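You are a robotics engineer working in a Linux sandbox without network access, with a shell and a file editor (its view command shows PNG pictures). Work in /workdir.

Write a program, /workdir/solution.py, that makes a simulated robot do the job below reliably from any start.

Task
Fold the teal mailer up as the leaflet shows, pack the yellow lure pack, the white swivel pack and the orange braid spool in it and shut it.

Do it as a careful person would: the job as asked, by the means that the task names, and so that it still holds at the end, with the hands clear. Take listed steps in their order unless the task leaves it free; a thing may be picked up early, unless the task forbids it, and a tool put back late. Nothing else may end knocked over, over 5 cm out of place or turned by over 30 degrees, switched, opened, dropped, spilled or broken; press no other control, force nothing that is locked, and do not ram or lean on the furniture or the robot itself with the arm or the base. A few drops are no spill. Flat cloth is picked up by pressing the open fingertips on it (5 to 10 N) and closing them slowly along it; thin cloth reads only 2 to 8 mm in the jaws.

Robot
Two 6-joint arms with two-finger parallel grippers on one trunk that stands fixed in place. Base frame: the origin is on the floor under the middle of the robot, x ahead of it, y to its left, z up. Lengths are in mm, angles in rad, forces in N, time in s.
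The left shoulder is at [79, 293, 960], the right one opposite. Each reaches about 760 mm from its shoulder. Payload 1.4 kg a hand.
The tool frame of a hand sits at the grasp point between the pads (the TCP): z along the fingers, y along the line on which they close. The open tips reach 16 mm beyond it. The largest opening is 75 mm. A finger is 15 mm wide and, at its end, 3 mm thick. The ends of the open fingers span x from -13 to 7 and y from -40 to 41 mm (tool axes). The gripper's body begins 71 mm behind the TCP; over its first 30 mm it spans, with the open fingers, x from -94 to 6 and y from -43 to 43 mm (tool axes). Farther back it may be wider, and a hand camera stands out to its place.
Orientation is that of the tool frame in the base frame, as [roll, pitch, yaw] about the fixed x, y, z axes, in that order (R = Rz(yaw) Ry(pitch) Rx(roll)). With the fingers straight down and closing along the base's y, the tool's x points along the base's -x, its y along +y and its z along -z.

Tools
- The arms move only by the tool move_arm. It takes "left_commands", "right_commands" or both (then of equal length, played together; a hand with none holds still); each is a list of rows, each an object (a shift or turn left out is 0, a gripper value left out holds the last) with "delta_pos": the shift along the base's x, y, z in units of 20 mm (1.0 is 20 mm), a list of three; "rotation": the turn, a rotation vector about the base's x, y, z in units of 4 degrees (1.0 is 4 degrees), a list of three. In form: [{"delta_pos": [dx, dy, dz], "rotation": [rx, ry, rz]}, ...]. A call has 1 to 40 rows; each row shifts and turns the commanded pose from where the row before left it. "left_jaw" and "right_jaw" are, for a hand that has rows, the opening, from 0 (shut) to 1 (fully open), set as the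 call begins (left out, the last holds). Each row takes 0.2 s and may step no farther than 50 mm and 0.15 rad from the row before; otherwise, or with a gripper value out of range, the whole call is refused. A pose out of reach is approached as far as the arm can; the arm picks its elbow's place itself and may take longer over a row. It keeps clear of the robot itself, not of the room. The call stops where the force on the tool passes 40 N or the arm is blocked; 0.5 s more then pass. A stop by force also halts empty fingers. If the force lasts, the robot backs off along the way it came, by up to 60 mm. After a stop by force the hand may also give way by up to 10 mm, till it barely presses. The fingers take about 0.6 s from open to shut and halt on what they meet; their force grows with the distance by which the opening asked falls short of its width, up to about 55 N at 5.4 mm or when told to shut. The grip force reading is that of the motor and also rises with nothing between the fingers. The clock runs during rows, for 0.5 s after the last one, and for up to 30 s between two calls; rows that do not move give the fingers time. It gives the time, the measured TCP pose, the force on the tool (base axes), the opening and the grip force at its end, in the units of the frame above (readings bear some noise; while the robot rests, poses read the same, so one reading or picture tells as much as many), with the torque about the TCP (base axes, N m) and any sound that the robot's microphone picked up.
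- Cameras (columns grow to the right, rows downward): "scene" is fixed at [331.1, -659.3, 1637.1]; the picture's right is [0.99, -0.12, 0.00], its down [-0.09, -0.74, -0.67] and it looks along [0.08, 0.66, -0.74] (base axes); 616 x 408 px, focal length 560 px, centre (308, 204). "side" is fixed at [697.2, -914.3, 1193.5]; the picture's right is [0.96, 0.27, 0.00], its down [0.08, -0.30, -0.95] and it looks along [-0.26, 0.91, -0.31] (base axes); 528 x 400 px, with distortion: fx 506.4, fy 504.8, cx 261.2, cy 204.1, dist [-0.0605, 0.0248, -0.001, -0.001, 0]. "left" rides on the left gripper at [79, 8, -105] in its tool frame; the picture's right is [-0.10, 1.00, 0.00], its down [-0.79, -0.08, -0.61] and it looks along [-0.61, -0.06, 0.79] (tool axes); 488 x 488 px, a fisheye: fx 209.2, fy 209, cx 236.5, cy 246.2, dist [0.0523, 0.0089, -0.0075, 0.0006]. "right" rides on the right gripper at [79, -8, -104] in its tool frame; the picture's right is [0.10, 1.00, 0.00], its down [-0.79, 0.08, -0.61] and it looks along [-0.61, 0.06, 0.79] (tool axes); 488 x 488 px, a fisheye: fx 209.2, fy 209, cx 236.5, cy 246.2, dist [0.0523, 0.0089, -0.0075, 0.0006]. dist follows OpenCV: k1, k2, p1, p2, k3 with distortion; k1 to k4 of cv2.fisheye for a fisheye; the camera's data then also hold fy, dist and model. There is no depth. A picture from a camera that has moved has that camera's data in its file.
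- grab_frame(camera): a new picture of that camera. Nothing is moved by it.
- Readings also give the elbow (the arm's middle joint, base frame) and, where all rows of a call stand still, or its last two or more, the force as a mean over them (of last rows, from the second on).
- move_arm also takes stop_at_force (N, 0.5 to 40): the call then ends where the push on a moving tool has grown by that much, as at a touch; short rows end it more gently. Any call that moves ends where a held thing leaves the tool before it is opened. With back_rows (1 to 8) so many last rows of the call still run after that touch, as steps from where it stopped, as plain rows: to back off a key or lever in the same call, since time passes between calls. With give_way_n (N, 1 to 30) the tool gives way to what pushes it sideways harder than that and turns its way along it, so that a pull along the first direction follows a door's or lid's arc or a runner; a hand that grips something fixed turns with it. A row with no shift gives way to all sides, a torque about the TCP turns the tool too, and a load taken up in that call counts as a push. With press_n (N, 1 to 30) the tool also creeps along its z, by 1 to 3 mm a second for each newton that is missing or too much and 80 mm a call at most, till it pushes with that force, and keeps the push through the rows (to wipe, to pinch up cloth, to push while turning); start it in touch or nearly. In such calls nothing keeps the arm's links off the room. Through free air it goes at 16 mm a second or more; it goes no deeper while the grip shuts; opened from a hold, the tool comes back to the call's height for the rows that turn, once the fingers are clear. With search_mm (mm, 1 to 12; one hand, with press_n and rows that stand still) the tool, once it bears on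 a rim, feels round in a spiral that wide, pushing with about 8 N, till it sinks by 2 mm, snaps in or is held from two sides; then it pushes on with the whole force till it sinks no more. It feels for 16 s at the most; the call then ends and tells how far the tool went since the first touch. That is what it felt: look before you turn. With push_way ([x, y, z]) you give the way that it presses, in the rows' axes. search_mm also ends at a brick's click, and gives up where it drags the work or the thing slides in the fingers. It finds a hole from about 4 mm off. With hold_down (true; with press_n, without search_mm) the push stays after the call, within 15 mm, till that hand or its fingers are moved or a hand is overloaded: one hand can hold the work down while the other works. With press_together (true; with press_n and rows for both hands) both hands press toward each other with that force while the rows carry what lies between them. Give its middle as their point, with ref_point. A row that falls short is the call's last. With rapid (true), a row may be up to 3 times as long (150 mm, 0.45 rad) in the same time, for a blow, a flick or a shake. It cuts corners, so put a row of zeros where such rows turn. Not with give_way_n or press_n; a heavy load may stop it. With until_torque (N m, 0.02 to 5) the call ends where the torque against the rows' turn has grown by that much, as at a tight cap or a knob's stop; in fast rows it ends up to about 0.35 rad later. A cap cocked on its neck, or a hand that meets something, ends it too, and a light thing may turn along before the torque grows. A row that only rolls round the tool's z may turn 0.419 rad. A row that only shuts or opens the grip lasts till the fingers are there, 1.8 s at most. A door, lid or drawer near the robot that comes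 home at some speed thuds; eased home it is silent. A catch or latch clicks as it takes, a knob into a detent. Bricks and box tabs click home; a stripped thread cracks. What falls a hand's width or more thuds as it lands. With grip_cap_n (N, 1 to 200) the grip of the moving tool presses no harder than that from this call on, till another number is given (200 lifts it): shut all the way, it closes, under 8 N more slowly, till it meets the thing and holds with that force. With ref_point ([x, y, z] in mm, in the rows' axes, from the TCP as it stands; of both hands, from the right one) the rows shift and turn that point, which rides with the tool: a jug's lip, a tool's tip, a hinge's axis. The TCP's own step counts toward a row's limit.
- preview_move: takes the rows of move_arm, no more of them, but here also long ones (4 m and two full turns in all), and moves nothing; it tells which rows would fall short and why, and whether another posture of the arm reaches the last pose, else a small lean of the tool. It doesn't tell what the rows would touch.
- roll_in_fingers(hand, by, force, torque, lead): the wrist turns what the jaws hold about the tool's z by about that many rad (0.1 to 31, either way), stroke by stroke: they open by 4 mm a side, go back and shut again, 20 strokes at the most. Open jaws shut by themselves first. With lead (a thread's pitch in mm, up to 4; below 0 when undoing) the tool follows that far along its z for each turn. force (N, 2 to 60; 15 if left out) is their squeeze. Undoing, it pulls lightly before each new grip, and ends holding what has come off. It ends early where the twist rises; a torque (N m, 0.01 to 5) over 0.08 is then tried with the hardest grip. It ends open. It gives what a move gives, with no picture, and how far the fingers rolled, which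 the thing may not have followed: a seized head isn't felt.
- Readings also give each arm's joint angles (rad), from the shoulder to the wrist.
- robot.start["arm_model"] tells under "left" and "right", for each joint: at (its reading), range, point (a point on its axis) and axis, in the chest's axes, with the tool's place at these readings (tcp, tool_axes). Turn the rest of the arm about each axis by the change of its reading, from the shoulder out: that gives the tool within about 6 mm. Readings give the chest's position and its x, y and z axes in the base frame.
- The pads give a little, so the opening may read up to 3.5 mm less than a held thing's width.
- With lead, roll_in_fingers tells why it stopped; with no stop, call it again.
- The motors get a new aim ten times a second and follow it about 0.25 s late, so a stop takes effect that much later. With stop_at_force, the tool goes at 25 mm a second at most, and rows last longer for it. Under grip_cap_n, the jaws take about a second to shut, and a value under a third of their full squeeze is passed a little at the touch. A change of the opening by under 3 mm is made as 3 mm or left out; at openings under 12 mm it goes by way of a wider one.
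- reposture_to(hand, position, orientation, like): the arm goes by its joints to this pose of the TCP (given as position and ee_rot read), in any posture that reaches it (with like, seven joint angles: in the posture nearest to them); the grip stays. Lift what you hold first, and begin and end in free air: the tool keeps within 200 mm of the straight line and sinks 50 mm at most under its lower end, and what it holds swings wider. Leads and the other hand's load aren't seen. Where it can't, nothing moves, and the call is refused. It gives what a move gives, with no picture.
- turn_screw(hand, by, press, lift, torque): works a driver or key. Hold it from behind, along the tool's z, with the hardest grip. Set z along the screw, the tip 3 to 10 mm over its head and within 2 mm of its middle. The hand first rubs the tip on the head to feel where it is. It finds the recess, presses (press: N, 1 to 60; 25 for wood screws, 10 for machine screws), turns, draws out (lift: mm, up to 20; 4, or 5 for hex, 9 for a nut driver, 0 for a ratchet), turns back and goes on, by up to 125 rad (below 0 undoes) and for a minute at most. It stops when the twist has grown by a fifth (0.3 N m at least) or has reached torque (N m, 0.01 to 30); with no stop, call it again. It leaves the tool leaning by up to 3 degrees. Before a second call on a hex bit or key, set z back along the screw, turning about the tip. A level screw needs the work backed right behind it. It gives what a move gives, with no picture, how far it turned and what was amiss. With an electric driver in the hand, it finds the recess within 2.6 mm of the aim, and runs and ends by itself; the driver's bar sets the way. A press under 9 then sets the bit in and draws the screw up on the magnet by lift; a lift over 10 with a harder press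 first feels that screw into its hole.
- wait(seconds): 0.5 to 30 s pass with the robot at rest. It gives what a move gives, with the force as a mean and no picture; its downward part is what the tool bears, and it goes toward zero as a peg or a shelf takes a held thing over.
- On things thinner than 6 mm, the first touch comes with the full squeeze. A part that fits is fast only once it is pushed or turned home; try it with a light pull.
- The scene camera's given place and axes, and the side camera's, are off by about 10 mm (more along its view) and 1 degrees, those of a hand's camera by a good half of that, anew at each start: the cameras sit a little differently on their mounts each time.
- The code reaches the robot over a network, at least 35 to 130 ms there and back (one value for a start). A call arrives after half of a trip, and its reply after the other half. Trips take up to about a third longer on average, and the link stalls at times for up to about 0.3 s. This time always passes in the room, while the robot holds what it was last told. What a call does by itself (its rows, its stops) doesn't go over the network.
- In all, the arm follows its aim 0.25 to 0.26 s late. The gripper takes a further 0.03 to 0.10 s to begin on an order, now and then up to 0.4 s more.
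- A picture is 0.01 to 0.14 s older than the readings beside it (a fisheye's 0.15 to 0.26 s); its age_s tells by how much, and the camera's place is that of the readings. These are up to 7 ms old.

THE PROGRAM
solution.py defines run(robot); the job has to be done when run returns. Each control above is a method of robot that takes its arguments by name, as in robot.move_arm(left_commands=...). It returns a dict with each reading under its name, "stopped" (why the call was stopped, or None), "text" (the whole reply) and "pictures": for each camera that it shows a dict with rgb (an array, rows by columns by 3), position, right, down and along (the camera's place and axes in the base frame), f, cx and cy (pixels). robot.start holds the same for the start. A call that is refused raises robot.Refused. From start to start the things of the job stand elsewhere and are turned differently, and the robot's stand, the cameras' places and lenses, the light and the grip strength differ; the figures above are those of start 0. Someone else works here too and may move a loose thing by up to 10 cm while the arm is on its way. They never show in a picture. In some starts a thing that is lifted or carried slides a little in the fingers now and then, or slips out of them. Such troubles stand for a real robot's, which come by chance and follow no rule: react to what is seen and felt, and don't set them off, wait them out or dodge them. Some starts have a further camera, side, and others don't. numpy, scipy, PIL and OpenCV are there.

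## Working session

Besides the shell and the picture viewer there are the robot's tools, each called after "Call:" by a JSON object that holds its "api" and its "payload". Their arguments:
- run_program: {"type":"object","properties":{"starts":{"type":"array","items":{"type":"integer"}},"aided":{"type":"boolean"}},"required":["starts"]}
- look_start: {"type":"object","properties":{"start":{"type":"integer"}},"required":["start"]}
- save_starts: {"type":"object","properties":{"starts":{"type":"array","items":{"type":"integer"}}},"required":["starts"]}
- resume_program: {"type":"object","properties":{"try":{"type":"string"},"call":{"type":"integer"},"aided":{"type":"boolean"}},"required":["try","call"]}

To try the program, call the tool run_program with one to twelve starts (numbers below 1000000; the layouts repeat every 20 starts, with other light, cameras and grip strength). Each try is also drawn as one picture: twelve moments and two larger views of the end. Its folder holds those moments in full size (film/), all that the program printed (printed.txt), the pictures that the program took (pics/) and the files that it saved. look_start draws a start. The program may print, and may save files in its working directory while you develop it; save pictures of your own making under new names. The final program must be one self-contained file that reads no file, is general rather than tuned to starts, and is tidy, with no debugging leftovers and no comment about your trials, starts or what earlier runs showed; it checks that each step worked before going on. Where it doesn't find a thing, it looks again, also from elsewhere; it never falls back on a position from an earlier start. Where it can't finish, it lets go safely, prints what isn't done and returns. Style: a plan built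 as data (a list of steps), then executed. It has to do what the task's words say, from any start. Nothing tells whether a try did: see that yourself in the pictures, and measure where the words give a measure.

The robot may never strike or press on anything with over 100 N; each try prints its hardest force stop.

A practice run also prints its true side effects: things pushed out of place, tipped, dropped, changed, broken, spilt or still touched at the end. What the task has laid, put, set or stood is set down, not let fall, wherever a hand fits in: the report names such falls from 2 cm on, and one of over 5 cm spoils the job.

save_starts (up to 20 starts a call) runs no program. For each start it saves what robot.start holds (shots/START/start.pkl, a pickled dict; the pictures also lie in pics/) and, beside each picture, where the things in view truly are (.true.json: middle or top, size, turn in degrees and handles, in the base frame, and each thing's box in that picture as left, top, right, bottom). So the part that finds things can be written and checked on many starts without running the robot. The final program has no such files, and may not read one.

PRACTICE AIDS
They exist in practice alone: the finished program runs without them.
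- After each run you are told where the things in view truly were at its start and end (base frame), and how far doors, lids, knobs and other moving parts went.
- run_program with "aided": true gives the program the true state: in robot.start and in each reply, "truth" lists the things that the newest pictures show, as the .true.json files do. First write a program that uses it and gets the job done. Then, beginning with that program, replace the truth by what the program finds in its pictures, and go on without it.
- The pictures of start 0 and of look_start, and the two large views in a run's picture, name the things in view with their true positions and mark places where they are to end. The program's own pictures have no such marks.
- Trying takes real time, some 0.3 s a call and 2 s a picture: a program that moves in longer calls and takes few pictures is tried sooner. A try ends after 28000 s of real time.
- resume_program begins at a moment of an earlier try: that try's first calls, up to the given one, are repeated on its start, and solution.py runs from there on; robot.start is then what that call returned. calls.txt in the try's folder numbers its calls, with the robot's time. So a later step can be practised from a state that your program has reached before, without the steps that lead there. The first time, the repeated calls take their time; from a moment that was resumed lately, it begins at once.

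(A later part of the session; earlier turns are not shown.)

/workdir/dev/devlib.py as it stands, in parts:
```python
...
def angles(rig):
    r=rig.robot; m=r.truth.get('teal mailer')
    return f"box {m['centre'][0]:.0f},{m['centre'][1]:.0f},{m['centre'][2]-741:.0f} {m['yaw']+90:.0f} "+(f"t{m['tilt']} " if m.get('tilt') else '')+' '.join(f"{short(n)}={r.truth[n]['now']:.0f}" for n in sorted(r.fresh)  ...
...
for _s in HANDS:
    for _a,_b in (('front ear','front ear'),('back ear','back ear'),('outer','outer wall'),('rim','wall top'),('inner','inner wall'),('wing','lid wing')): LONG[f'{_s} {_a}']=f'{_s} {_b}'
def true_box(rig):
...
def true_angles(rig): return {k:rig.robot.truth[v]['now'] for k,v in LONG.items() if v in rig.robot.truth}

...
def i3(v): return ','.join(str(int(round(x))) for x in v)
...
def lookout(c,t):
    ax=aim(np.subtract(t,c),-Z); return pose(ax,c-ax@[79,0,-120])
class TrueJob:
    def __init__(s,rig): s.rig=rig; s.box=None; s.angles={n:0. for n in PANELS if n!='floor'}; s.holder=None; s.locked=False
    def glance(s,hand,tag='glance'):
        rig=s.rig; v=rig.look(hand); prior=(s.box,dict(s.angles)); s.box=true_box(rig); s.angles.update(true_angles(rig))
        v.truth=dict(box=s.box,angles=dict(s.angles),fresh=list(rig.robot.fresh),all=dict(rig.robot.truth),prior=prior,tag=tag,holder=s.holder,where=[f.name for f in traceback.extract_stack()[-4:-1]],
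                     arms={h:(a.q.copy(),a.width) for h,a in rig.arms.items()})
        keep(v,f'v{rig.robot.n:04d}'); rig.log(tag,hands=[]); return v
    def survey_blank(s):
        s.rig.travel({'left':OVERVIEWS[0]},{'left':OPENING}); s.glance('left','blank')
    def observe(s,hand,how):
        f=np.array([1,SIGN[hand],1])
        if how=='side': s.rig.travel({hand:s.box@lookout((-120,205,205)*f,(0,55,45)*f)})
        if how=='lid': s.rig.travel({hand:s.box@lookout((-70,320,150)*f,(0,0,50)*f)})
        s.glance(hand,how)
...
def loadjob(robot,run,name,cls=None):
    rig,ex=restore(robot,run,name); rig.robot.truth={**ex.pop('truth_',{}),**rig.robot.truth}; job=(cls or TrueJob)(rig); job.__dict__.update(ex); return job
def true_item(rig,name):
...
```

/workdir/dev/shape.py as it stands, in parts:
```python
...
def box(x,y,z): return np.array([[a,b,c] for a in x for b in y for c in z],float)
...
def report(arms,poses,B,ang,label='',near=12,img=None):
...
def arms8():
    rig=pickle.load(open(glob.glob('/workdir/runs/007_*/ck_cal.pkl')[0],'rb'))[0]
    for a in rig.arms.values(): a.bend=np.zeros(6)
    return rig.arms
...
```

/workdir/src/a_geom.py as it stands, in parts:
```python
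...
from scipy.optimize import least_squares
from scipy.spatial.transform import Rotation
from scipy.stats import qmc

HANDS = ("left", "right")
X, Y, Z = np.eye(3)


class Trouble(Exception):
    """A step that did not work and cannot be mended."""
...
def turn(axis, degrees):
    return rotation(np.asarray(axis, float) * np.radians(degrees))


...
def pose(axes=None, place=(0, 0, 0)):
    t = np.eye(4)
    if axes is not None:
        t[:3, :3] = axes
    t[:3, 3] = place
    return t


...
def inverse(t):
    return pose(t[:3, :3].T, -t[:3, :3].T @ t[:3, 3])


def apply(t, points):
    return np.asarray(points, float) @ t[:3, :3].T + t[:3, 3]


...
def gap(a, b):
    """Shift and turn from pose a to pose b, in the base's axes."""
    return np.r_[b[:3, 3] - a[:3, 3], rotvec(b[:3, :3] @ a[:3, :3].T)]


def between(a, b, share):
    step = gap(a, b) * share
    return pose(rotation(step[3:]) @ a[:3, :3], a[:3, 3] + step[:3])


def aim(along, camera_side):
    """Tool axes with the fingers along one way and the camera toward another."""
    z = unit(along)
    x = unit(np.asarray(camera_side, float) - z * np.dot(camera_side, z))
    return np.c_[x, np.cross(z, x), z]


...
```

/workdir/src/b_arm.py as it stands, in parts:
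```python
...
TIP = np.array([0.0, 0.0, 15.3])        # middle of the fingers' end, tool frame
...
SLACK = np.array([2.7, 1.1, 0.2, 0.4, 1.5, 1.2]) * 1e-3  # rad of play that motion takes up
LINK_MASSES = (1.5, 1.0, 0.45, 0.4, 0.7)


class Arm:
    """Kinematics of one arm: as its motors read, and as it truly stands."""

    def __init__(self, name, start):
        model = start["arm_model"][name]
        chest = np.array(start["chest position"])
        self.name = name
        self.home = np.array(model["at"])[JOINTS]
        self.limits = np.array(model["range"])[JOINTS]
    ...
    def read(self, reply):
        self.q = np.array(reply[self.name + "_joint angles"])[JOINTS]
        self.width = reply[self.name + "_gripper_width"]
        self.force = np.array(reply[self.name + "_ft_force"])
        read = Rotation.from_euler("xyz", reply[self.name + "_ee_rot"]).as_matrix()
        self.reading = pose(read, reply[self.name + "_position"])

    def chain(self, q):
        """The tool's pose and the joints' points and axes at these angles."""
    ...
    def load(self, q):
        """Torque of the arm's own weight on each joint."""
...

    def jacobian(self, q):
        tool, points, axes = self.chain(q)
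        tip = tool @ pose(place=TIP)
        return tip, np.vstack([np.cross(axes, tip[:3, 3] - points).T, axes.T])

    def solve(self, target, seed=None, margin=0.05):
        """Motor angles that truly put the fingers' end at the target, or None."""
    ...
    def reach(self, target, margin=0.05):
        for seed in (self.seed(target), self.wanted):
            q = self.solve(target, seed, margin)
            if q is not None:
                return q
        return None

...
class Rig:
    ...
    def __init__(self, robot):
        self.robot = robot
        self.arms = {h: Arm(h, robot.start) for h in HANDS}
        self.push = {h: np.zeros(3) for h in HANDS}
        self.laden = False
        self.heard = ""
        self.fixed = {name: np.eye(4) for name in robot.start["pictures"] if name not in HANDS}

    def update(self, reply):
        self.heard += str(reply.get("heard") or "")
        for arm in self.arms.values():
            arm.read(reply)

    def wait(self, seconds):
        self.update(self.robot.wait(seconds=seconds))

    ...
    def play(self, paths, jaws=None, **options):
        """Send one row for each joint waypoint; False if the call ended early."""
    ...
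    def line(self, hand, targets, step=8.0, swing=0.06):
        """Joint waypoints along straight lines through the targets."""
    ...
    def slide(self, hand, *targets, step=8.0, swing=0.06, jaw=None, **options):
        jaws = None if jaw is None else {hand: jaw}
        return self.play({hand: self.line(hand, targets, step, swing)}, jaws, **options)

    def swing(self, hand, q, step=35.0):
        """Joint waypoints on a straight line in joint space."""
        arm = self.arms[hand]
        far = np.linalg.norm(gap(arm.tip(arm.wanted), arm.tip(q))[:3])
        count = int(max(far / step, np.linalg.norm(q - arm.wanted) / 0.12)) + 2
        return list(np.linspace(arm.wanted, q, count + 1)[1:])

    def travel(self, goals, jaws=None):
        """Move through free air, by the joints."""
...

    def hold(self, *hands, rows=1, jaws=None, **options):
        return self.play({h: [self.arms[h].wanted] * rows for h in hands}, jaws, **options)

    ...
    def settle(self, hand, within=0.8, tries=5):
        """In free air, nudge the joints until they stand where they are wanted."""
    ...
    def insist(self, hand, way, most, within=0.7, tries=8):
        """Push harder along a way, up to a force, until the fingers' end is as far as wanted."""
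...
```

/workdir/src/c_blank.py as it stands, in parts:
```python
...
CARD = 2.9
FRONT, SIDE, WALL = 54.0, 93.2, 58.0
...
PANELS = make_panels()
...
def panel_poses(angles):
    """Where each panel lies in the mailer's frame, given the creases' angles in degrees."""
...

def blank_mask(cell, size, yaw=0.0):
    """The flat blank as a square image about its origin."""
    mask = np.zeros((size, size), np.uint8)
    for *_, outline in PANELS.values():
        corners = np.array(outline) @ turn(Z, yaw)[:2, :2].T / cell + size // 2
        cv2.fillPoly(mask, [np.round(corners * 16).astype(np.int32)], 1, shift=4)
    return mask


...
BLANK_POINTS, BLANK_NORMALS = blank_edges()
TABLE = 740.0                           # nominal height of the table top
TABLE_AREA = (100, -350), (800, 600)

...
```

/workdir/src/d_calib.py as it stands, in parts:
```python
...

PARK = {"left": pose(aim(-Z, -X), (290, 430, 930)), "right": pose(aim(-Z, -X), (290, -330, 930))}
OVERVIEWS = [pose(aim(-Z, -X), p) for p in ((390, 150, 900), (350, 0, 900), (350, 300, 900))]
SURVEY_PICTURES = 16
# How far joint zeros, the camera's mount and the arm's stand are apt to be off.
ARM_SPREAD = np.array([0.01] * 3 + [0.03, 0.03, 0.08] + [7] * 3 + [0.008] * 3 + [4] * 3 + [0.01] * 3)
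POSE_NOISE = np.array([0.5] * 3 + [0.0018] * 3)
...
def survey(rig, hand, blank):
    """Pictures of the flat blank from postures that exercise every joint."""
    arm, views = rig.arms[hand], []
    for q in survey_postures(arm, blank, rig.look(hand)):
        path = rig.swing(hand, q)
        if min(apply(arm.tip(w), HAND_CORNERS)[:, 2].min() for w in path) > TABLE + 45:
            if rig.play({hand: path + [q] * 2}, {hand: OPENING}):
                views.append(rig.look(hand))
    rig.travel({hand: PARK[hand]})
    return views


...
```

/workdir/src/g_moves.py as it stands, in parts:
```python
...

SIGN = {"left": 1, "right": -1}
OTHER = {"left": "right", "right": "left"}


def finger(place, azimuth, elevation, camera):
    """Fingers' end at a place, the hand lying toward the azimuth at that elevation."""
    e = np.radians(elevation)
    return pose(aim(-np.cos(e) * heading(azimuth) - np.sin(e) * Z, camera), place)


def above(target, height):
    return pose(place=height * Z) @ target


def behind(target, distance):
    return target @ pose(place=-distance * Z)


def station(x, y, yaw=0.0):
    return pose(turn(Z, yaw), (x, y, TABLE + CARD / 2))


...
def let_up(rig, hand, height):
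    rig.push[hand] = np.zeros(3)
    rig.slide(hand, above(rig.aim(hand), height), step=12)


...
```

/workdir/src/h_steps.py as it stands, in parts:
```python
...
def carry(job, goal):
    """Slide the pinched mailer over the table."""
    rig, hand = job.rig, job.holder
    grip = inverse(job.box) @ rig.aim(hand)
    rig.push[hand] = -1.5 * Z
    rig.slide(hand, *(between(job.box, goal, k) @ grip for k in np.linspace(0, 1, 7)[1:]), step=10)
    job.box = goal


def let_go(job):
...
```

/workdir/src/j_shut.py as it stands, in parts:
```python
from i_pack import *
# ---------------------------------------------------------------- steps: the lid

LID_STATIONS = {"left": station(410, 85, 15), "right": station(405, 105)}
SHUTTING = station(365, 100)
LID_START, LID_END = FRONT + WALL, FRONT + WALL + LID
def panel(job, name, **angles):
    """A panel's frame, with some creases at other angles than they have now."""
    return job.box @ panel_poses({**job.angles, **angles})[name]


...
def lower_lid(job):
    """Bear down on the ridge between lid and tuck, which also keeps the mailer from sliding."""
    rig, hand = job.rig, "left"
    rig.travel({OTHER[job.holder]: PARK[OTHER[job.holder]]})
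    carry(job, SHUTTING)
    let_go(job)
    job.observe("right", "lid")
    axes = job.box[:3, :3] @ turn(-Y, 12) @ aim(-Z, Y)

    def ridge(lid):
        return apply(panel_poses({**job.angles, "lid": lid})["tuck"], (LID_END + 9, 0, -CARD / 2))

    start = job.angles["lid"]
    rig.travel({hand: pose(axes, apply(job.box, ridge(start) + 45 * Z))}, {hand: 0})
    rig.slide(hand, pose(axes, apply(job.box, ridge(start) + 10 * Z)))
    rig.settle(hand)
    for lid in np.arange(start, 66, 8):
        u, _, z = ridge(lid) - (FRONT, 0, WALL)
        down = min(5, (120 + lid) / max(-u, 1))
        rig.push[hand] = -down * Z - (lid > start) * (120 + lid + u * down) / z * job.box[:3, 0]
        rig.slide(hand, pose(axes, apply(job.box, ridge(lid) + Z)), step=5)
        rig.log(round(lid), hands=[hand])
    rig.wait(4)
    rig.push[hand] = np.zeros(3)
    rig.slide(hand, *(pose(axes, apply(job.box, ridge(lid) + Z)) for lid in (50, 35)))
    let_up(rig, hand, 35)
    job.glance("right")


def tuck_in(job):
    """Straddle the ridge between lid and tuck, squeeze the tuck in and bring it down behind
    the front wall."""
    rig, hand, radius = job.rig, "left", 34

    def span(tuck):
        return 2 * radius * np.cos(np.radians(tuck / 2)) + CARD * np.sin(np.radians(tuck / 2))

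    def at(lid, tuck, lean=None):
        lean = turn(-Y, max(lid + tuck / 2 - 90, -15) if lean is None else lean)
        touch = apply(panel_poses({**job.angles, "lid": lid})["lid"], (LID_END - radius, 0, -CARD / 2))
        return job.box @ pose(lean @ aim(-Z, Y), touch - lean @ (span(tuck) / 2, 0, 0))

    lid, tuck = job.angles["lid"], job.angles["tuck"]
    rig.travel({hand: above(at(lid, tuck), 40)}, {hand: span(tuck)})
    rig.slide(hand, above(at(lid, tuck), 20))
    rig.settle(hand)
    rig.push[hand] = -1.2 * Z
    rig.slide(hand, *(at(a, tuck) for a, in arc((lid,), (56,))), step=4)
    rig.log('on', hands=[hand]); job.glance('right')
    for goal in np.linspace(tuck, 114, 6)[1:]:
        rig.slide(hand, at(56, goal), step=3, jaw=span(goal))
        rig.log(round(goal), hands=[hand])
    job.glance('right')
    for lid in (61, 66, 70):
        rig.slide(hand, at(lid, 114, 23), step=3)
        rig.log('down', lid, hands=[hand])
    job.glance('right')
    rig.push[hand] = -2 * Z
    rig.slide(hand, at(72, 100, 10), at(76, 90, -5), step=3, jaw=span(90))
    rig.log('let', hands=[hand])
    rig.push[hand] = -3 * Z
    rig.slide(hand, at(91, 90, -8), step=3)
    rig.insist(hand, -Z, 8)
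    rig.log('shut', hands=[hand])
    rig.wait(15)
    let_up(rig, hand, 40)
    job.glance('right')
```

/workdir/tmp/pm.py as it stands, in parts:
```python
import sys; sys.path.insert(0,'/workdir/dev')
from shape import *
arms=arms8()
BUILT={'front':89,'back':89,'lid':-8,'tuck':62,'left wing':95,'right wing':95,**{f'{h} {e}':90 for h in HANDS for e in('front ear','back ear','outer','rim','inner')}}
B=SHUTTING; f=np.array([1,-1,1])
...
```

```bash
cd /workdir; cat > tmp/pn.py <<'E'
import sys; sys.path.insert(0,'/workdir/dev')
from shape import *
arms=arms8()
BUILT={'front':89,'back':89,'lid':-8,'tuck':62,'left wing':95,'right wing':95,**{f'{h} {e}':90 for h in HANDS for e in('front ear','back ear','outer','rim','inner')}}
def comp(h,t,B):
    q=arms[h].reach(t)
    if q is None: return None
    J=B[:3,:3].T@arms[h].jacobian(q)[1][:3]; C=J@np.diag(1/STIFFNESS+SAG)@J.T/1e3; return C[0],C[2,2].round(1)
for st,A,Bh,cam in (((380,60,90),'left','right',1),((380,60,-90),'right','left',-1),((380,60,-60),'right','left',-1),((380,60,60),'left','right',1)):
  B=station(*st); print(st)
  for el in (30,):
   fence=B@finger((56,0,48),0,el,cam*Y)
   print(' fence',comp(A,fence,B))
   for L,T,le in ((56,61,15),(56,114,45),(68,114,45),(91,90,10)):
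    ang={**BUILT,'lid':L,'tuck':T}; le=turn(-Y,le); w=50
    p=B@pose(le@aim(-Z,cam*Y),apply(panel_poses(ang)['tuck'],(LID_END+(32 if L<90 else -4),0,-1.5))+le@(w/2,0,0))
    report(arms,{Bh:(p,w),A:(fence,0)},B,ang,f'  {L} {T} {comp(Bh,p,B)}')
   for L in (-5,30,60):
    ang={**BUILT,'lid':L}
    p=B@pose(turn(-Y,12)@aim(-Z,cam*Y),apply(panel_poses(ang)['tuck'],(LID_END+9,0,-1.5)))
    report(arms,{Bh:(p,0)},B,ang,f'  ridge {L}')
E
python tmp/pn.py
```

```text
(380, 60, 90)
 fence (array([ 2.1, -0.6, -1.5]), np.float64(4.3))
  56 61 (array([ 5.9, -0.9,  2. ]), np.float64(3.8)): r[j3 0.57 el 1.3] tab 126 | l[j4 0.50 el 2.0] tab 52 back=10 lid=11 | hands 93
  56 114 (array([ 3.3, -0.1,  2.5]), np.float64(5.4)): r[j4 0.87 el 1.8] tab 99 | l[j4 0.50 el 2.0] tab 52 back=10 lid=11 | hands 92
  68 114 (array([ 3.3, -0.1,  2.5]), np.float64(5.2)): r[j4 0.86 el 1.8] tab 79 | l[j4 0.50 el 2.0] tab 52 back=10 lid=11 | hands 80
  91 90 (array([ 6.5, -1.2,  1.9]), np.float64(3.6)): r[j3 0.59 el 1.2] tab 84 | l[j4 0.50 el 2.0] tab 52 back=10 lid=11 | hands 58
  ridge -5: right UNREACHABLE tab 180 tuck=5 |
  ridge 30: r[j3 0.29 el 0.9] tab 163 tuck=11 |
  ridge 60: r[j3 0.52 el 1.3] tab 121 lid=11 tuck=11 |
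(380, 60, -90)
 fence (array([ 2.1,  0.2, -1.7]), np.float64(5.0))
  56 61 (array([5.2, 0.9, 1.5]), np.float64(2.7)): l[j3 0.67 el 1.6] tab 126 | r[j4 0.59 el 2.0] tab 52 BOARD 23 back=10 lid=11 | hands 93
  56 114 (array([ 3. , -0.2,  2. ]), np.float64(4.0)): l[j4 0.78 el 1.9] tab 99 | r[j4 0.59 el 2.0] tab 52 BOARD 23 back=10 lid=11 | hands 92
  68 114 (array([ 3. , -0.1,  2. ]), np.float64(3.9)): l[j4 0.78 el 1.9] tab 79 | r[j4 0.59 el 2.0] tab 52 BOARD 23 back=10 lid=10 | hands 80
  91 90 (array([5.7, 1.3, 1.4]), np.float64(2.6)): l[j3 0.75 el 1.6] tab 84 | r[j4 0.59 el 2.0] tab 52 BOARD 23 back=10 lid=11 | hands 58
  ridge -5: l[j3 0.35 el 1.2] tab 180 tuck=6 |
  ridge 30: l[j3 0.48 el 1.4] tab 163 tuck=11 |
  ridge 60: l[j3 0.64 el 1.6] tab 121 lid=11 tuck=11 |
(380, 60, -60)
 fence (array([ 3.5,  0.5, -1.5]), np.float64(5.8))
  56 61 (array([6.7, 1.8, 2.6]), np.float64(2.9)): l[j3 0.87 el 1.9] tab 127 | r[j3 0.23 el 0.7] tab 52 BOARD 23 back=8 lid=9 | hands 93
  56 114 (array([3.6, 1.4, 3.5]), np.float64(4.9)): l[j2 0.66 el 2.4] tab 100 | r[j3 0.23 el 0.7] tab 52 BOARD 23 back=8 lid=9 | hands 92
  68 114 (array([3.7, 1.5, 3.5]), np.float64(4.7)): l[j2 0.62 el 2.4] tab 79 | r[j3 0.23 el 0.7] tab 52 BOARD 23 back=8 lid=9 | hands 80
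  91 90 (array([7.5, 2. , 2.4]), np.float64(2.7)): l[j3 0.91 el 1.9] tab 86 | r[j3 0.23 el 0.7] tab 52 BOARD 23 back=8 lid=10 | hands 58
  ridge -5: l[j3 0.46 el 1.3] tab 180 tuck=5 |
  ridge 30: l[j3 0.63 el 1.6] tab 163 tuck=12 |
  ridge 60: l[j3 0.82 el 1.9] tab 121 lid=12 tuck=10 |
(380, 60, 60)
 fence None
  56 61 (array([ 7.4, -1.2,  3.2]), np.float64(4.1)): r[j5 0.71 el 1.6] tab 127 | left UNREACHABLE tab 53 back=8 lid=9 | hands 93
  56 114 (array([ 4.5, -1.3,  4.7]), np.float64(6.9)): r[j5 0.67 el 2.2] tab 100 | left UNREACHABLE tab 53 back=8 lid=9 | hands 92
  68 114 (array([ 4.7, -1.4,  4.8]), np.float64(6.7)): r[j5 0.68 el 2.2] tab 79 | left UNREACHABLE tab 53 back=8 lid=9 | hands 80
  91 90 (array([ 8.1, -1.2,  3. ]), np.float64(3.8)): r[j5 0.70 el 1.5] tab 86 | left UNREACHABLE tab 53 back=8 lid=10 | hands 58
  ridge -5: right UNREACHABLE tab 180 tuck=5 |
  ridge 30: r[j3 0.49 el 1.2] tab 163 tuck=12 |
  ridge 60: r[j5 0.72 el 1.6] tab 121 lid=11 tuck=10 |
```

```bash
cd /workdir; python - <<'E'
s=open('src/j_shut.py').read()
s=s.replace("SHUTTING = station(365, 100)","SHUTTING = station(405, 70, -90)")
s=s.replace("""    job.observe("right", "lid")
    axes = job.box[:3, :3] @ turn(-Y, 12) @ aim(-Z, Y)""","""    job.observe(hand, "front")
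    axes = job.box[:3, :3] @ turn(-Y, 12) @ aim(-Z, -Y)""")
s=s.replace("        rig.log(round(lid), hands=[hand])\n","")
s=s.replace("""    let_up(rig, hand, 35)
    job.glance("right")""","""    let_up(rig, hand, 35)
    job.observe(hand, "front")""")
a=s.index("def tuck_in")
s=s[:a]+'''def tuck_in(job):
    """With one hand behind the mailer, push the tuck in and bring it down inside the front
    wall; the pushing hand's other finger then presses the lid home."""
    rig, hand, fence, radius = job.rig, "left", "right", 32
    rest = np.array([job.angles["lid"], job.angles["tuck"]])

    def touch(lid, tuck):
        return apply(panel(job, "tuck", lid=lid, tuck=tuck), (LID_END + radius, 0, -CARD / 2))

    def span(tuck):
        return 2 * radius * np.cos(np.radians(tuck / 2)) + 5

    def at(lid, tuck):
        lean = job.box[:3, :3] @ turn(-Y, max(lid + tuck / 2 - 90, -5))
        return pose(lean @ aim(-Z, -Y), touch(lid, tuck) + lean[:, 0] * span(tuck) / 2)

    def go(lid, tuck):
        levers = np.degrees([touch(lid + 1, tuck), touch(lid, tuck + 1)] - touch(lid, tuck))
        rig.push[hand] = np.linalg.pinv(levers) @ (2.9 * ((lid, tuck) - rest) + 20)
        rig.push[fence] = -job.box[:3, 0] * max(rig.push[hand] @ job.box[:3, 0], 0)
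        rig.play({hand: rig.line(hand, [at(lid, tuck)], 3), fence: [rig.arms[fence].wanted]}, {hand: span(tuck)})
        rig.log(round(lid), round(tuck), i3(job.box[:3,:3].T@rig.push[hand]), hands=[hand, fence])

    stop = job.box @ finger((FRONT + CARD, 0, 45), 0, 30, -Y)
    rig.travel({fence: behind(stop, 60)}, {fence: 0})
    rig.slide(fence, behind(stop, 8))
    rig.settle(fence)
    rig.slide(fence, stop, step=3)
    rig.travel({hand: above(at(*rest), 40)}, {hand: span(rest[1])})
    rig.slide(hand, above(at(*rest), 12))
    rig.settle(hand)
    rig.slide(hand, at(*rest), step=4)
    job.glance(hand)
    for lid, tuck in ((45, 68), (52, 78), (53, 90), (54, 102), (55, 114)):
        go(lid, tuck)
    job.glance(hand)
    for lid in (59, 63, 67):
        go(lid, 114)
    job.glance(hand)

    def on_lid(lid, lean):
        axes = job.box[:3, :3] @ turn(-Y, lean)
        place = apply(panel(job, "lid", lid=lid), (LID_END - radius, 0, -CARD / 2))
        return pose(axes @ aim(-Z, -Y), place - axes[:, 0] * 30)

    rig.push[hand], rig.push[fence] = -2 * Z, np.zeros(3)
    rig.play({hand: rig.line(hand, [on_lid(70, 20)], 3), fence: [rig.arms[fence].wanted]}, {hand: 60})
    rig.log('let', hands=[hand])
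    rig.push[hand] = -3 * Z
    rig.slide(hand, on_lid(78, 5), on_lid(91, -6), step=3)
    rig.log('down', hands=[hand])
    rig.insist(hand, -Z, 8)
    rig.log('shut', hands=[hand])
    rig.wait(15)
    let_up(rig, hand, 40)
    rig.slide(fence, behind(stop, 60))
    job.glance(hand)
    rig.wait(20)
    job.glance(hand)
'''
s=s.replace("from i_pack import *","from i_pack import *\ndef i3(v): return ','.join(str(int(round(x))) for x in v)")
open('src/j_shut.py','w').write(s)
s=open('dev/devlib.py').read()
s=s.replace("        if how=='lid': s.rig.travel({hand:s.box@lookout((-70,320,150)*f,(0,0,50)*f)})","        if how=='front': s.rig.travel({hand:s.box@lookout((-250,-130,230),(0,0,60))})")
open('dev/devlib.py','w').write(s)
E
cat > tmp/po.py <<'E'
import sys; sys.path.insert(0,'/workdir/dev')
from shape import *
arms=arms8()
BUILT={'front':89,'back':89,'lid':-8,'tuck':62,'left wing':95,'right wing':95,**{f'{h} {e}':90 for h in HANDS for e in('front ear','back ear','outer','rim','inner')}}
t=np.radians(28); s=-1
for k in (0,.3,.6,1):
    B=between(LID_STATIONS['left'],SHUTTING,k)
    hold=B@panel_poses(BUILT)['front']@pose(aim(np.cos(t)*X-s*np.sin(t)*Y,s*Y),(-FRONT-33,s*55,0))
    report(arms,{'right':(hold,3),'left':(PARK['left'],0)},B,BUILT,str(k))
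report(arms,{'right':(above(hold,70),3)},B,BUILT,'up')
report(arms,{'left':(B@lookout((-250,-130,230),(0,0,60)),3)},B,BUILT,'look')
E
python tmp/po.py
```

```text
0: r[j3 1.00 el 1.7] tab 51 front=0 right rim=10 right inner=9 | l[j3 0.35 el 1.8] tab 202 | hands 332
0.3: r[j2 1.16 el 1.9] tab 51 front=0 right rim=9 right inner=9 | l[j3 0.35 el 1.8] tab 202 | hands 307
0.6: r[j2 1.27 el 1.8] tab 51 PLAT 57 front=0 right rim=9 right inner=9 | l[j3 0.35 el 1.8] tab 202 | hands 253
1: r[j3 0.79 el 1.2] tab 51 PLAT 42 front=0 right rim=9 right inner=9 | l[j3 0.35 el 1.8] tab 202 | hands 174
up: r[j3 0.57 el 1.1] tab 121 PLAT 53 |
look: l[j4 0.65 el 2.3] tab 209 |
```

```bash
cd /workdir; sed -i 's/SHUTTING = station(405, 70, -90)/SHUTTING = station(415, 70, -90)/' src/j_shut.py
```

```text
(no output)
```

Call:
{"api": "resume_program", "payload": {"try": "055_start8", "call": 750, "aided": true}}

```text
start 8: the program crashed; ended at 1243 s after 8 calls; force stops 0; side effects: none; picture: runs/057_start8/film.png
truly, at the start (base frame, mm): teal mailer middle [347.0, 160.0, 741.0], turned -90.0 degrees; yellow lure pack middle [494.0, -191.0, 762.0], turned -89.0 degrees; teal mailer inside top [351.0, 160.0, 743.0], turned -90.0 degrees; white swivel pack middle [354.0, -203.0, 761.0], turned -89.0 degrees; orange braid spool middle [426.0, -172.0, 761.0], turned -89.0 degrees; teal mailer right inner wall middle [348.0, -27.0, 741.0], turned to 0.0 degrees (shut 90.0, open 0.0); teal mailer front wall middle [264.0, 160.0, 741.0], turned to 0.0 degrees (shut 90.0, open 0.0); teal mailer right wall top middle [348.0, 5.0, 741.0], turned to 0.0 degrees (shut 90.0, open 0.0); order board middle [426.0, -192.0, 746.0], turned -89.0 degrees; teal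 mailer right front ear middle [266.0, 46.0, 741.0], turned to -0.0 degrees (shut 90.0, open 0.0); teal mailer right outer wall middle [348.0, 37.0, 741.0], turned to -0.0 degrees (shut 90.0, open 0.0); teal mailer back wall middle [430.0, 160.0, 741.0], turned to -0.0 degrees (shut 90.0, open 0.0); teal mailer left front ear middle [265.0, 273.0, 741.0], turned to -0.0 degrees (shut 90.0, open 0.0); teal mailer left outer wall middle [347.0, 282.0, 741.0], turned to -0.0 degrees (shut 90.0, open 0.0); teal mailer right back ear middle [429.0, 47.0, 741.0], turned to 0.0 degrees (shut 90.0, open 0.0); teal mailer left wall top middle [346.0, 315.0, 741.0], turned to 0.0 degrees (shut 90.0, open 0.0)
truly, at the end (base frame, mm): teal mailer middle [416.0, 37.0, 741.0], turned -166.0 degrees; yellow lure pack middle [418.0, 2.0, 753.0], turned -166.0 degrees; white swivel pack middle [382.0, 32.0, 752.0], turned -166.0 degrees; orange braid spool middle [444.0, 57.0, 752.0], turned -164.0 degrees; teal mailer tuck flap middle [424.0, 8.0, 920.0], turned to 49.6 degrees (shut 90.0, open 0.0); teal mailer front wall middle [404.0, 89.0, 770.0], turned to 90.0 degrees (shut 90.0, open 0.0); teal mailer right lid wing middle [346.0, -12.0, 852.0], turned to 94.6 degrees (shut 90.0, open 0.0); teal mailer right wall top middle [329.0, 15.0, 799.0], turned to 91.5 degrees (shut 90.0, open 0.0); teal mailer lid middle [429.0, -13.0, 852.0], turned to 2.0 degrees (shut 90.0, open 0.0); teal mailer left lid wing middle [502.0, 27.0, 852.0], turned to 94.5 degrees (shut 90.0, open 0.0); order board middle [426.0, -192.0, 746.0], turned -89.0 degrees; teal mailer left wall top middle [504.0, 59.0, 800.0], turned to 89.6 degrees (shut 90.0, open 0.0); teal mailer right inner wall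 middle [333.0, 16.0, 771.0], turned to 87.8 degrees (shut 90.0, open 0.0); teal mailer right outer wall middle [326.0, 15.0, 771.0], turned to 89.5 degrees (shut 90.0, open 0.0); teal mailer left inner wall middle [500.0, 58.0, 771.0], turned to 89.7 degrees (shut 90.0, open 0.0); teal mailer left outer wall middle [507.0, 60.0, 771.0], turned to 89.5 degrees (shut 90.0, open 0.0)
truly, parts that move: teal mailer right inner wall turns from 90 (shut) to 0 (open) degrees: 0 at the start, 0 to 87.8 on the way, 87.8 at the end; teal mailer front wall turns from 90 (shut) to 0 (open) degrees: 0 at the start, 0 to 90 on the way, 90 at the end; teal mailer right wall top turns from 90 (shut) to 0 (open) degrees: 0 at the start, 0 to 91.6 on the way, 91.5 at the end; teal mailer right front ear turns from 90 (shut) to 0 (open) degrees: -0 at the start, -0 to -0 on the way, -0 at the end; teal mailer right outer wall turns from 90 (shut) to 0 (open) degrees: -0 at the start, -0 to 89.5 on the way, 89.5 at the end; teal mailer back wall turns from 90 (shut) to 0 (open) degrees: -0 at the start, -0 to 90.2 on the way, 90.2 at the end; teal mailer left front ear turns from 90 (shut) to 0 (open) degrees: -0 at the start, -0 to -0 on the way, -0 at the end; teal mailer left outer wall turns from 90 (shut) to 0 (open) degrees: -0 at the start, -0 to 89.5 on the way, 89.5 at the end
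front box 416,37,0 -76 F=90 LIW=90 LLW=94 LWT=90 lid=2 RIW=88 RLW=95 ROW=90 RWT=92 tuck=50
Traceback (most recent call last):
  File "solution.py", line 5, in run
    lower_lid(job); savejob(job,'lowered'); tuck_in(job)
    ~~~~~~~~~^^^^^
  File "/workdir/src/j_shut.py", line 86, in lower_lid
    rig.travel({hand: pose(axes, apply(job.box, ridge(start) + 45 * Z))}, {hand: 0})
    ~~~~~~~~~~^^^^^^^^^^^^^^^^^^^^^^^^^^^^^^^^^^^^^^^^^^^^^^^^^^^^^^^^^^^^^^^^^^^^^^
  File "/workdir/src/b_arm.py", line 241, in travel
    raise Trouble(f"the {h} hand cannot reach {goal[:3, 3].round()}")
a_geom.Trouble: the left hand cannot reach [427.  -5. 955.]
```

```bash
cd /workdir; python - <<'E'
s=open('src/b_arm.py').read()
s=s.replace('''LINK_MASSES = (1.5, 1.0, 0.45, 0.4, 0.7)
''','''LINK_MASSES = (1.5, 1.0, 0.45, 0.4, 0.7)
# Slices of a finger: z and least x in the tip's frame, and its thickness there.
FINGER = ((0, -5.5, 2.5), (-12, -17, 5), (-25, -30, 8), (-40, -44, 13), (-55, -64, 19), (-70, -105, 25), (-86, -105, 25))
BALLS = np.array([*((x, y, -96, 12) for x in (-84, -58, -32, -6) for y in (-33, 0, 33)),
                  *((-44, 0, z, 32) for z in (-125, -150, -182)),
                  *((x, 0, -132, 12) for x in (10, 30, 50)), (86, 0, -129, 27)], float)
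PLATFORM = np.eye(4), (-150, -400, 800), (150, 400, 890)
TABLE = 740.0                           # nominal height of the table top
TABLE_TOP = np.eye(4), (200, -900, 0), (1200, 900, TABLE)
LEAFLET = np.eye(4), (635, -400, 0), (1200, 900, 1010)
''')
s=s.replace('''    def jacobian(self, q):''','''    def balls(self, q, width):
        """Centres and radii of balls that make up the hand and the arm."""
        tool, points, axes = self.chain(q + self.offsets)
        tip = tool @ pose(place=TIP)
        fingers = [(x, side * (width + thick) / 2, z, thick / 2) for z, least, thick in FINGER
                   for x in np.linspace(least + thick / 2, 6 - thick / 2, 2 - int(z / 20)) for side in (1, -1)]
        hand = np.vstack([fingers, BALLS])
        wrist = apply(tip, (-44, 0, -182))
        motor = wrist + 58 * axes[4] * np.sign((points[4] - wrist) @ axes[4])
        links = np.vstack([np.linspace(a, b, n) for a, b, n in (
            (wrist, motor, 3), (points[4], points[3], 3), (points[3], points[2], 9))])
        return (apply(self.stand, np.vstack([apply(tip, hand[:, :3]), links])),
                np.r_[hand[:, 3], np.full(len(links), 36.0)])

    def jacobian(self, q):''')
s=s.replace('''        self.heard = ""
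''','''        self.heard = ""
        self.blocks = []
''')
a=s.index("    def swing(self, hand, q, step=35.0):"); b=s.index("    def hold(self, *hands")
s=s[:a]+'''    def swing(self, hand, start, end, step=35.0):
        """Joint waypoints on a straight line in joint space."""
        arm = self.arms[hand]
        far = np.linalg.norm(gap(arm.tip(start), arm.tip(end))[:3])
        count = int(max(far / step, np.linalg.norm(end - start) * 3.4 / step * 2.5)) + 2
        return list(np.linspace(start, end, count + 1)[1:])

    def clearance(self, hand, postures, width):
        """For each posture, how far the arm stays from all known things and the other arm."""
        other = self.arms[OTHER[hand]]
        balls = [self.arms[hand].balls(q, width) for q in postures]
        centres, radii = np.array([c for c, _ in balls]), balls[0][1]
        theirs, their_radii = other.balls(other.q, other.width)
        nearest = (cdist(centres.reshape(-1, 3), theirs) - their_radii).min(1).reshape(len(balls), -1)
        for frame, low, high in (PLATFORM, TABLE_TOP, LEAFLET, *self.blocks):
            local = apply(inverse(frame), centres)
            nearest = np.minimum(nearest, np.linalg.norm(local - np.clip(local, low, high), axis=-1))
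        return (nearest - radii).min(1)

    def route(self, hand, goal, width):
        """The shortest way to a posture, over a few turning points, that keeps clear of things."""
        arm = self.arms[hand]
        ends = [arm.wanted, goal]
        tips = [arm.tip(q) for q in ends]
        room = self.clearance(hand, ends, width)
        stops = list(ends)

        def cost(a, b):
            path = self.swing(hand, a, b, 12)
            places = np.array([arm.chain(q)[0][:3, 3] for q in [*ends, *path]])
            needed = np.minimum((room + 0.2 * cdist(places[2:], places[:2])).min(1) - 2, 20)
            return len(path) + 200 * np.maximum(needed - self.clearance(hand, path, width), 0).max()

        if cost(*ends) > len(self.swing(hand, *ends, 12)):
            for q, tip in zip(ends, tips):
                out = SIGN[hand] * Y
                for shift in (-60 * tip[:3, 2], 70 * Z, 140 * Z, 50 * Z - 90 * X, 50 * Z + 100 * out):
                    stops.append(arm.solve(pose(place=shift) @ tip, q))
            stops += [arm.reach(p) for p in (PARK[hand], *HUBS)]
            stops = [q for q in stops if q is not None]
        costs = np.zeros((len(stops), len(stops)))
        for i, j in zip(*np.triu_indices(len(stops), 1)):
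            costs[i, j] = cost(stops[i], stops[j])
        before = dijkstra(costs, directed=False, indices=1, return_predecessors=True)[1]
        path, here = [], 0
        while here != 1:
            path += self.swing(hand, stops[here], stops[before[here]])
            here = before[here]
        if len(stops) > 2: print('route', hand, len(path), 'clear', self.clearance(hand, path, width).min().round(), room.round())
        return path

    def travel(self, hand, goal, jaw=None):
        """Move through free air, by the joints."""
        arm = self.arms[hand]
        q = arm.reach(goal) if goal.ndim == 2 else goal
        if q is None:
            raise Trouble(f"the {hand} hand cannot reach {goal[:3, 3].round()}")
        if np.abs(q - arm.wanted).max() < 1e-3 and jaw is None:
            return True
        path = self.route(hand, q, arm.width if jaw is None else jaw)
        return self.play({hand: path}, None if jaw is None else {hand: jaw})

'''+s[b:]
s=s.replace('''class Arm:''','''PARK = {"left": pose(aim(-Z, -X), (290, 430, 930)), "right": pose(aim(-Z, -X), (290, -330, 930))}
HUBS = [pose(turn(-Y, 20) @ aim(-Z, -X), (330, y, 1010)) for y in (-120, 60, 240)]


class Arm:''')
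open('src/b_arm.py','w').write(s)
s=open('src/a_geom.py').read()
s=s.replace("from scipy.spatial.transform","from scipy.sparse.csgraph import dijkstra\nfrom scipy.spatial.distance import cdist\nfrom scipy.spatial.transform")
s=s.replace('''HANDS = ("left", "right")
''','''HANDS = ("left", "right")
SIGN = {"left": 1, "right": -1}
OTHER = {"left": "right", "right": "left"}
''')
open('src/a_geom.py','w').write(s)
s=open('src/g_moves.py').read()
s=s.replace('''SIGN = {"left": 1, "right": -1}
OTHER = {"left": "right", "right": "left"}

''','')
open('src/g_moves.py','w').write(s)
s=open('src/c_blank.py').read()
s=s.replace("TABLE = 740.0                           # nominal height of the table top\n","")
s=s.replace('''def blank_mask(''','''def mailer_blocks(box, angles):
    """The panels as blocks: frame, least and greatest corner."""
    return [(box @ frame, (*np.min(PANELS[name][3], 0), -CARD / 2), (*np.max(PANELS[name][3], 0), CARD / 2))
            for name, frame in panel_poses(angles).items()]


def blank_mask(''')
open('src/c_blank.py','w').write(s)
s=open('src/d_calib.py').read()
s=s.replace('''PARK = {"left": pose(aim(-Z, -X), (290, 430, 930)), "right": pose(aim(-Z, -X), (290, -330, 930))}
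''','')
s=s.replace("rig.swing(hand, q)","rig.swing(hand, arm.wanted, q)")
open('src/d_calib.py','w').write(s)
import re,glob,ast
# travel({h: goal}, {h: w}) -> travel(h, goal, w)
for f in glob.glob('src/[d-j]*.py')+['dev/devlib.py']:
    s=open(f).read(); t=ast.parse(s); lines=s.split('\n'); edits=[]
    for n in ast.walk(t):
        if isinstance(n,ast.Call) and isinstance(n.func,ast.Attribute) and n.func.attr=='travel' and isinstance(n.args[0],ast.Dict):
            g=lambda x: ast.get_source_segment(s,x)
            new=f"{g(n.func)}({g(n.args[0].keys[0])}, {g(n.args[0].values[0])}"+(f", {g(n.args[1].values[0])}" if len(n.args)>1 else '')+')'
            edits.append((g(n),new))
    for a,b in edits: s=s.replace(a,b)
    open(f,'w').write(s)
s=open('dev/devlib.py').read()
s=s.replace("s.angles.update(true_angles(rig))\n","s.angles.update(true_angles(rig)); rig.blocks=mailer_blocks(s.box,s.angles)+[BOARD]\n")
s=s.replace("class TrueJob:","BOARD=np.eye(4),(300,-300,740),(530,-80,775)\nclass TrueJob:")
s=s.replace("job.__dict__.update(ex); return job","job.__dict__.update(ex); rig.blocks=mailer_blocks(job.box,job.angles)+[BOARD]; return job")
open('dev/devlib.py','w').write(s)
s=open('src/h_steps.py').read()
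s=s.replace("    job.box = goal\n","    job.box = goal\n    rig.blocks[:len(PANELS)] = mailer_blocks(job.box, job.angles)\n")
open('src/h_steps.py','w').write(s)
E
grep -n "travel(" src/*.py dev/devlib.py | wc -l; grep -n "travel({" src/*.py dev/devlib.py
cat > tmp/pp.py <<'E'
import sys,time; sys.path.insert(0,'/workdir/dev')
from shape import *
rig=pickle.load(open(glob.glob('/workdir/runs/055_*/ck_wings.pkl')[0],'rb'))[0]; arms=rig.arms
BUILT={'front':89,'back':89,'lid':0,'tuck':62,'left wing':95,'right wing':95,**{f'{h} {e}':90 for h in HANDS for e in('front ear','back ear','outer','rim','inner')}}
B=SHUTTING; t=np.radians(28); s=-1; rig.blocks=mailer_blocks(B,BUILT)+[BOARD]
hold=above(B@panel_poses(BUILT)['front']@pose(aim(np.cos(t)*X-s*np.sin(t)*Y,s*Y),(-FRONT-33,s*55,0)),70)
arms['left'].q=arms['left'].wanted=arms['left'].reach(PARK['left']); arms['right'].wanted=arms['right'].reach(hold)
print([arms[h].reach(p) is not None for h in HANDS for p in HUBS])
t0=time.time(); p=rig.route('right',arms['right'].reach(PARK['right']),25); print(time.time()-t0)
print([i3(arms['right'].tip(q)[:3,3]) for q in p[::2]])
E
python tmp/pp.py
```

```text
29
[False, True, True, True, False, False]
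route right 21 clear 25.0 [ 29. 142.]
0.8006570339202881
['337,127,857', '292,127,882', '287,99,911', '314,46,943', '330,-11,970', '335,-67,992', '330,-120,1010', '337,-180,988', '331,-236,967', '315,-287,948', '290,-330,930']
```

```bash
cd /workdir; sed -i 's/HUBS = \[pose(turn(-Y, 20) @ aim(-Z, -X), (330, y, 1010))/HUBS = [pose(turn(-Y, 35) @ aim(-Z, -X), (340, y, 990))/' src/b_arm.py; python tmp/pp.py | head -2
```

```text
[True, True, True, True, True, False]
route right 19 clear 23.0 [ 29. 142.]
```

Call:
{"api": "resume_program", "payload": {"try": "055_start8", "call": 750, "aided": true}}

```text
start 8: the program crashed; ended at 1286 s after 36 calls; force stops 0; side effects: none; picture: runs/058_start8/film.png
truly, at the start (base frame, mm): teal mailer middle [347.0, 160.0, 741.0], turned -90.0 degrees; yellow lure pack middle [494.0, -191.0, 762.0], turned -89.0 degrees; teal mailer inside top [351.0, 160.0, 743.0], turned -90.0 degrees; white swivel pack middle [354.0, -203.0, 761.0], turned -89.0 degrees; orange braid spool middle [426.0, -172.0, 761.0], turned -89.0 degrees; teal mailer right inner wall middle [348.0, -27.0, 741.0], turned to 0.0 degrees (shut 90.0, open 0.0); teal mailer front wall middle [264.0, 160.0, 741.0], turned to 0.0 degrees (shut 90.0, open 0.0); teal mailer right wall top middle [348.0, 5.0, 741.0], turned to 0.0 degrees (shut 90.0, open 0.0); order board middle [426.0, -192.0, 746.0], turned -89.0 degrees; teal mailer right front ear middle [266.0, 46.0, 741.0], turned to -0.0 degrees (shut 90.0, open 0.0); teal mailer right outer wall middle [348.0, 37.0, 741.0], turned to -0.0 degrees (shut 90.0, open 0.0); teal mailer back wall middle [430.0, 160.0, 741.0], turned to -0.0 degrees (shut 90.0, open 0.0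); teal mailer left front ear middle [265.0, 273.0, 741.0], turned to -0.0 degrees (shut 90.0, open 0.0); teal mailer left outer wall middle [347.0, 282.0, 741.0], turned to -0.0 degrees (shut 90.0, open 0.0); teal mailer right back ear middle [429.0, 47.0, 741.0], turned to 0.0 degrees (shut 90.0, open 0.0); teal mailer left wall top middle [346.0, 315.0, 741.0], turned to 0.0 degrees (shut 90.0, open 0.0)
truly, at the end (base frame, mm): teal mailer middle [421.0, 78.0, 741.0], turned -179.0 degrees; yellow lure pack middle [415.0, 45.0, 753.0], turned -179.0 degrees; teal mailer inside top [421.0, 74.0, 743.0], turned -179.0 degrees; white swivel pack middle [386.0, 91.0, 752.0], turned -179.0 degrees; orange braid spool middle [453.0, 92.0, 752.0], turned -177.0 degrees; teal mailer back wall middle [422.0, 25.0, 771.0], turned to 91.2 degrees (shut 90.0, open 0.0); teal mailer lid middle [421.0, 56.0, 842.0], turned to 33.9 degrees (shut 90.0, open 0.0); teal mailer right back ear middle [331.0, 47.0, 769.0], turned to 89.5 degrees (shut 90.0, open 0.0); teal mailer right lid wing middle [340.0, 72.0, 831.0], turned to 94.7 degrees (shut 90.0, open 0.0); teal mailer left lid wing middle [501.0, 75.0, 831.0], turned to 94.6 degrees (shut 90.0, open 0.0); teal mailer left inner wall middle [507.0, 80.0, 771.0], turned to 89.6 degrees (shut 90.0, open 0.0); teal mailer right wall top middle [330.0, 76.0, 799.0], turned to 91.5 degrees (shut 90.0, open 0.0); teal mailer left wall top middle [511.0, 80.0, 800.0], turned to 89.7 degrees (shut 90.0, open 0.0); teal mailer right outer wall middle [327.0, 76.0, 771.0], turned to 89.5 degrees (shut 90.0, open 0.0); teal mailer left outer wall middle [514.0, 80.0, 771.0], turned to 89.5 degrees (shut 90.0, open 0.0); teal mailer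 front wall middle [419.0, 132.0, 770.0], turned to 89.9 degrees (shut 90.0, open 0.0)
truly, parts that move: teal mailer right inner wall turns from 90 (shut) to 0 (open) degrees: 0 at the start, 0 to 87.8 on the way, 87.8 at the end; teal mailer front wall turns from 90 (shut) to 0 (open) degrees: 0 at the start, 0 to 89.9 on the way, 89.9 at the end; teal mailer right wall top turns from 90 (shut) to 0 (open) degrees: 0 at the start, 0 to 91.6 on the way, 91.5 at the end; teal mailer right front ear turns from 90 (shut) to 0 (open) degrees: -0 at the start, -0 to 89.5 on the way, 89.5 at the end; teal mailer right outer wall turns from 90 (shut) to 0 (open) degrees: -0 at the start, -0 to 89.5 on the way, 89.5 at the end; teal mailer back wall turns from 90 (shut) to 0 (open) degrees: -0 at the start, -0 to 91.3 on the way, 91.2 at the end; teal mailer left front ear turns from 90 (shut) to 0 (open) degrees: -0 at the start, -0 to -0 on the way, -0 at the end; teal mailer left outer wall turns from 90 (shut) to 0 (open) degrees: -0 at the start, -0 to 89.5 on the way, 89.5 at the end
route right 19 clear 23.0 [ 28. 142.]
front box 420,79,0 -89 F=90 LLW=95 LWT=90 RFE=90 RIW=88 RLW=95 ROW=90 RWT=92 tuck=61
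front box 421,78,0 -89 lid=34
CHECKPOINT lowered call 779
Traceback (most recent call last):
  File "solution.py", line 5, in run
    lower_lid(job); savejob(job,'lowered'); tuck_in(job)
                                            ~~~~~~~^^^^^
  File "/workdir/src/j_shut.py", line 129, in tuck_in
    rig.travel(hand, above(at(*rest), 40), span(rest[1]))
    ~~~~~~~~~~^^^^^^^^^^^^^^^^^^^^^^^^^^^^^^^^^^^^^^^^^^^
  File "/workdir/src/b_arm.py", line 312, in travel
    raise Trouble(f"the {hand} hand cannot reach {goal[:3, 3].round()}")
a_geom.Trouble: the left hand cannot reach [421.  87. 920.]
```

```bash
cd /workdir; sed -i 's/max(lid + tuck \/ 2 - 90, -5))/max(lid + tuck \/ 2 - 90, 12))/' src/j_shut.py; cat > solution.py <<'E'
import sys; sys.path.insert(0,'/workdir/dev')
from devlib import *
def run(robot):
    job=loadjob(robot,58,'lowered'); rig=job.rig
    tuck_in(job)
E
```

```text
(no output)
```

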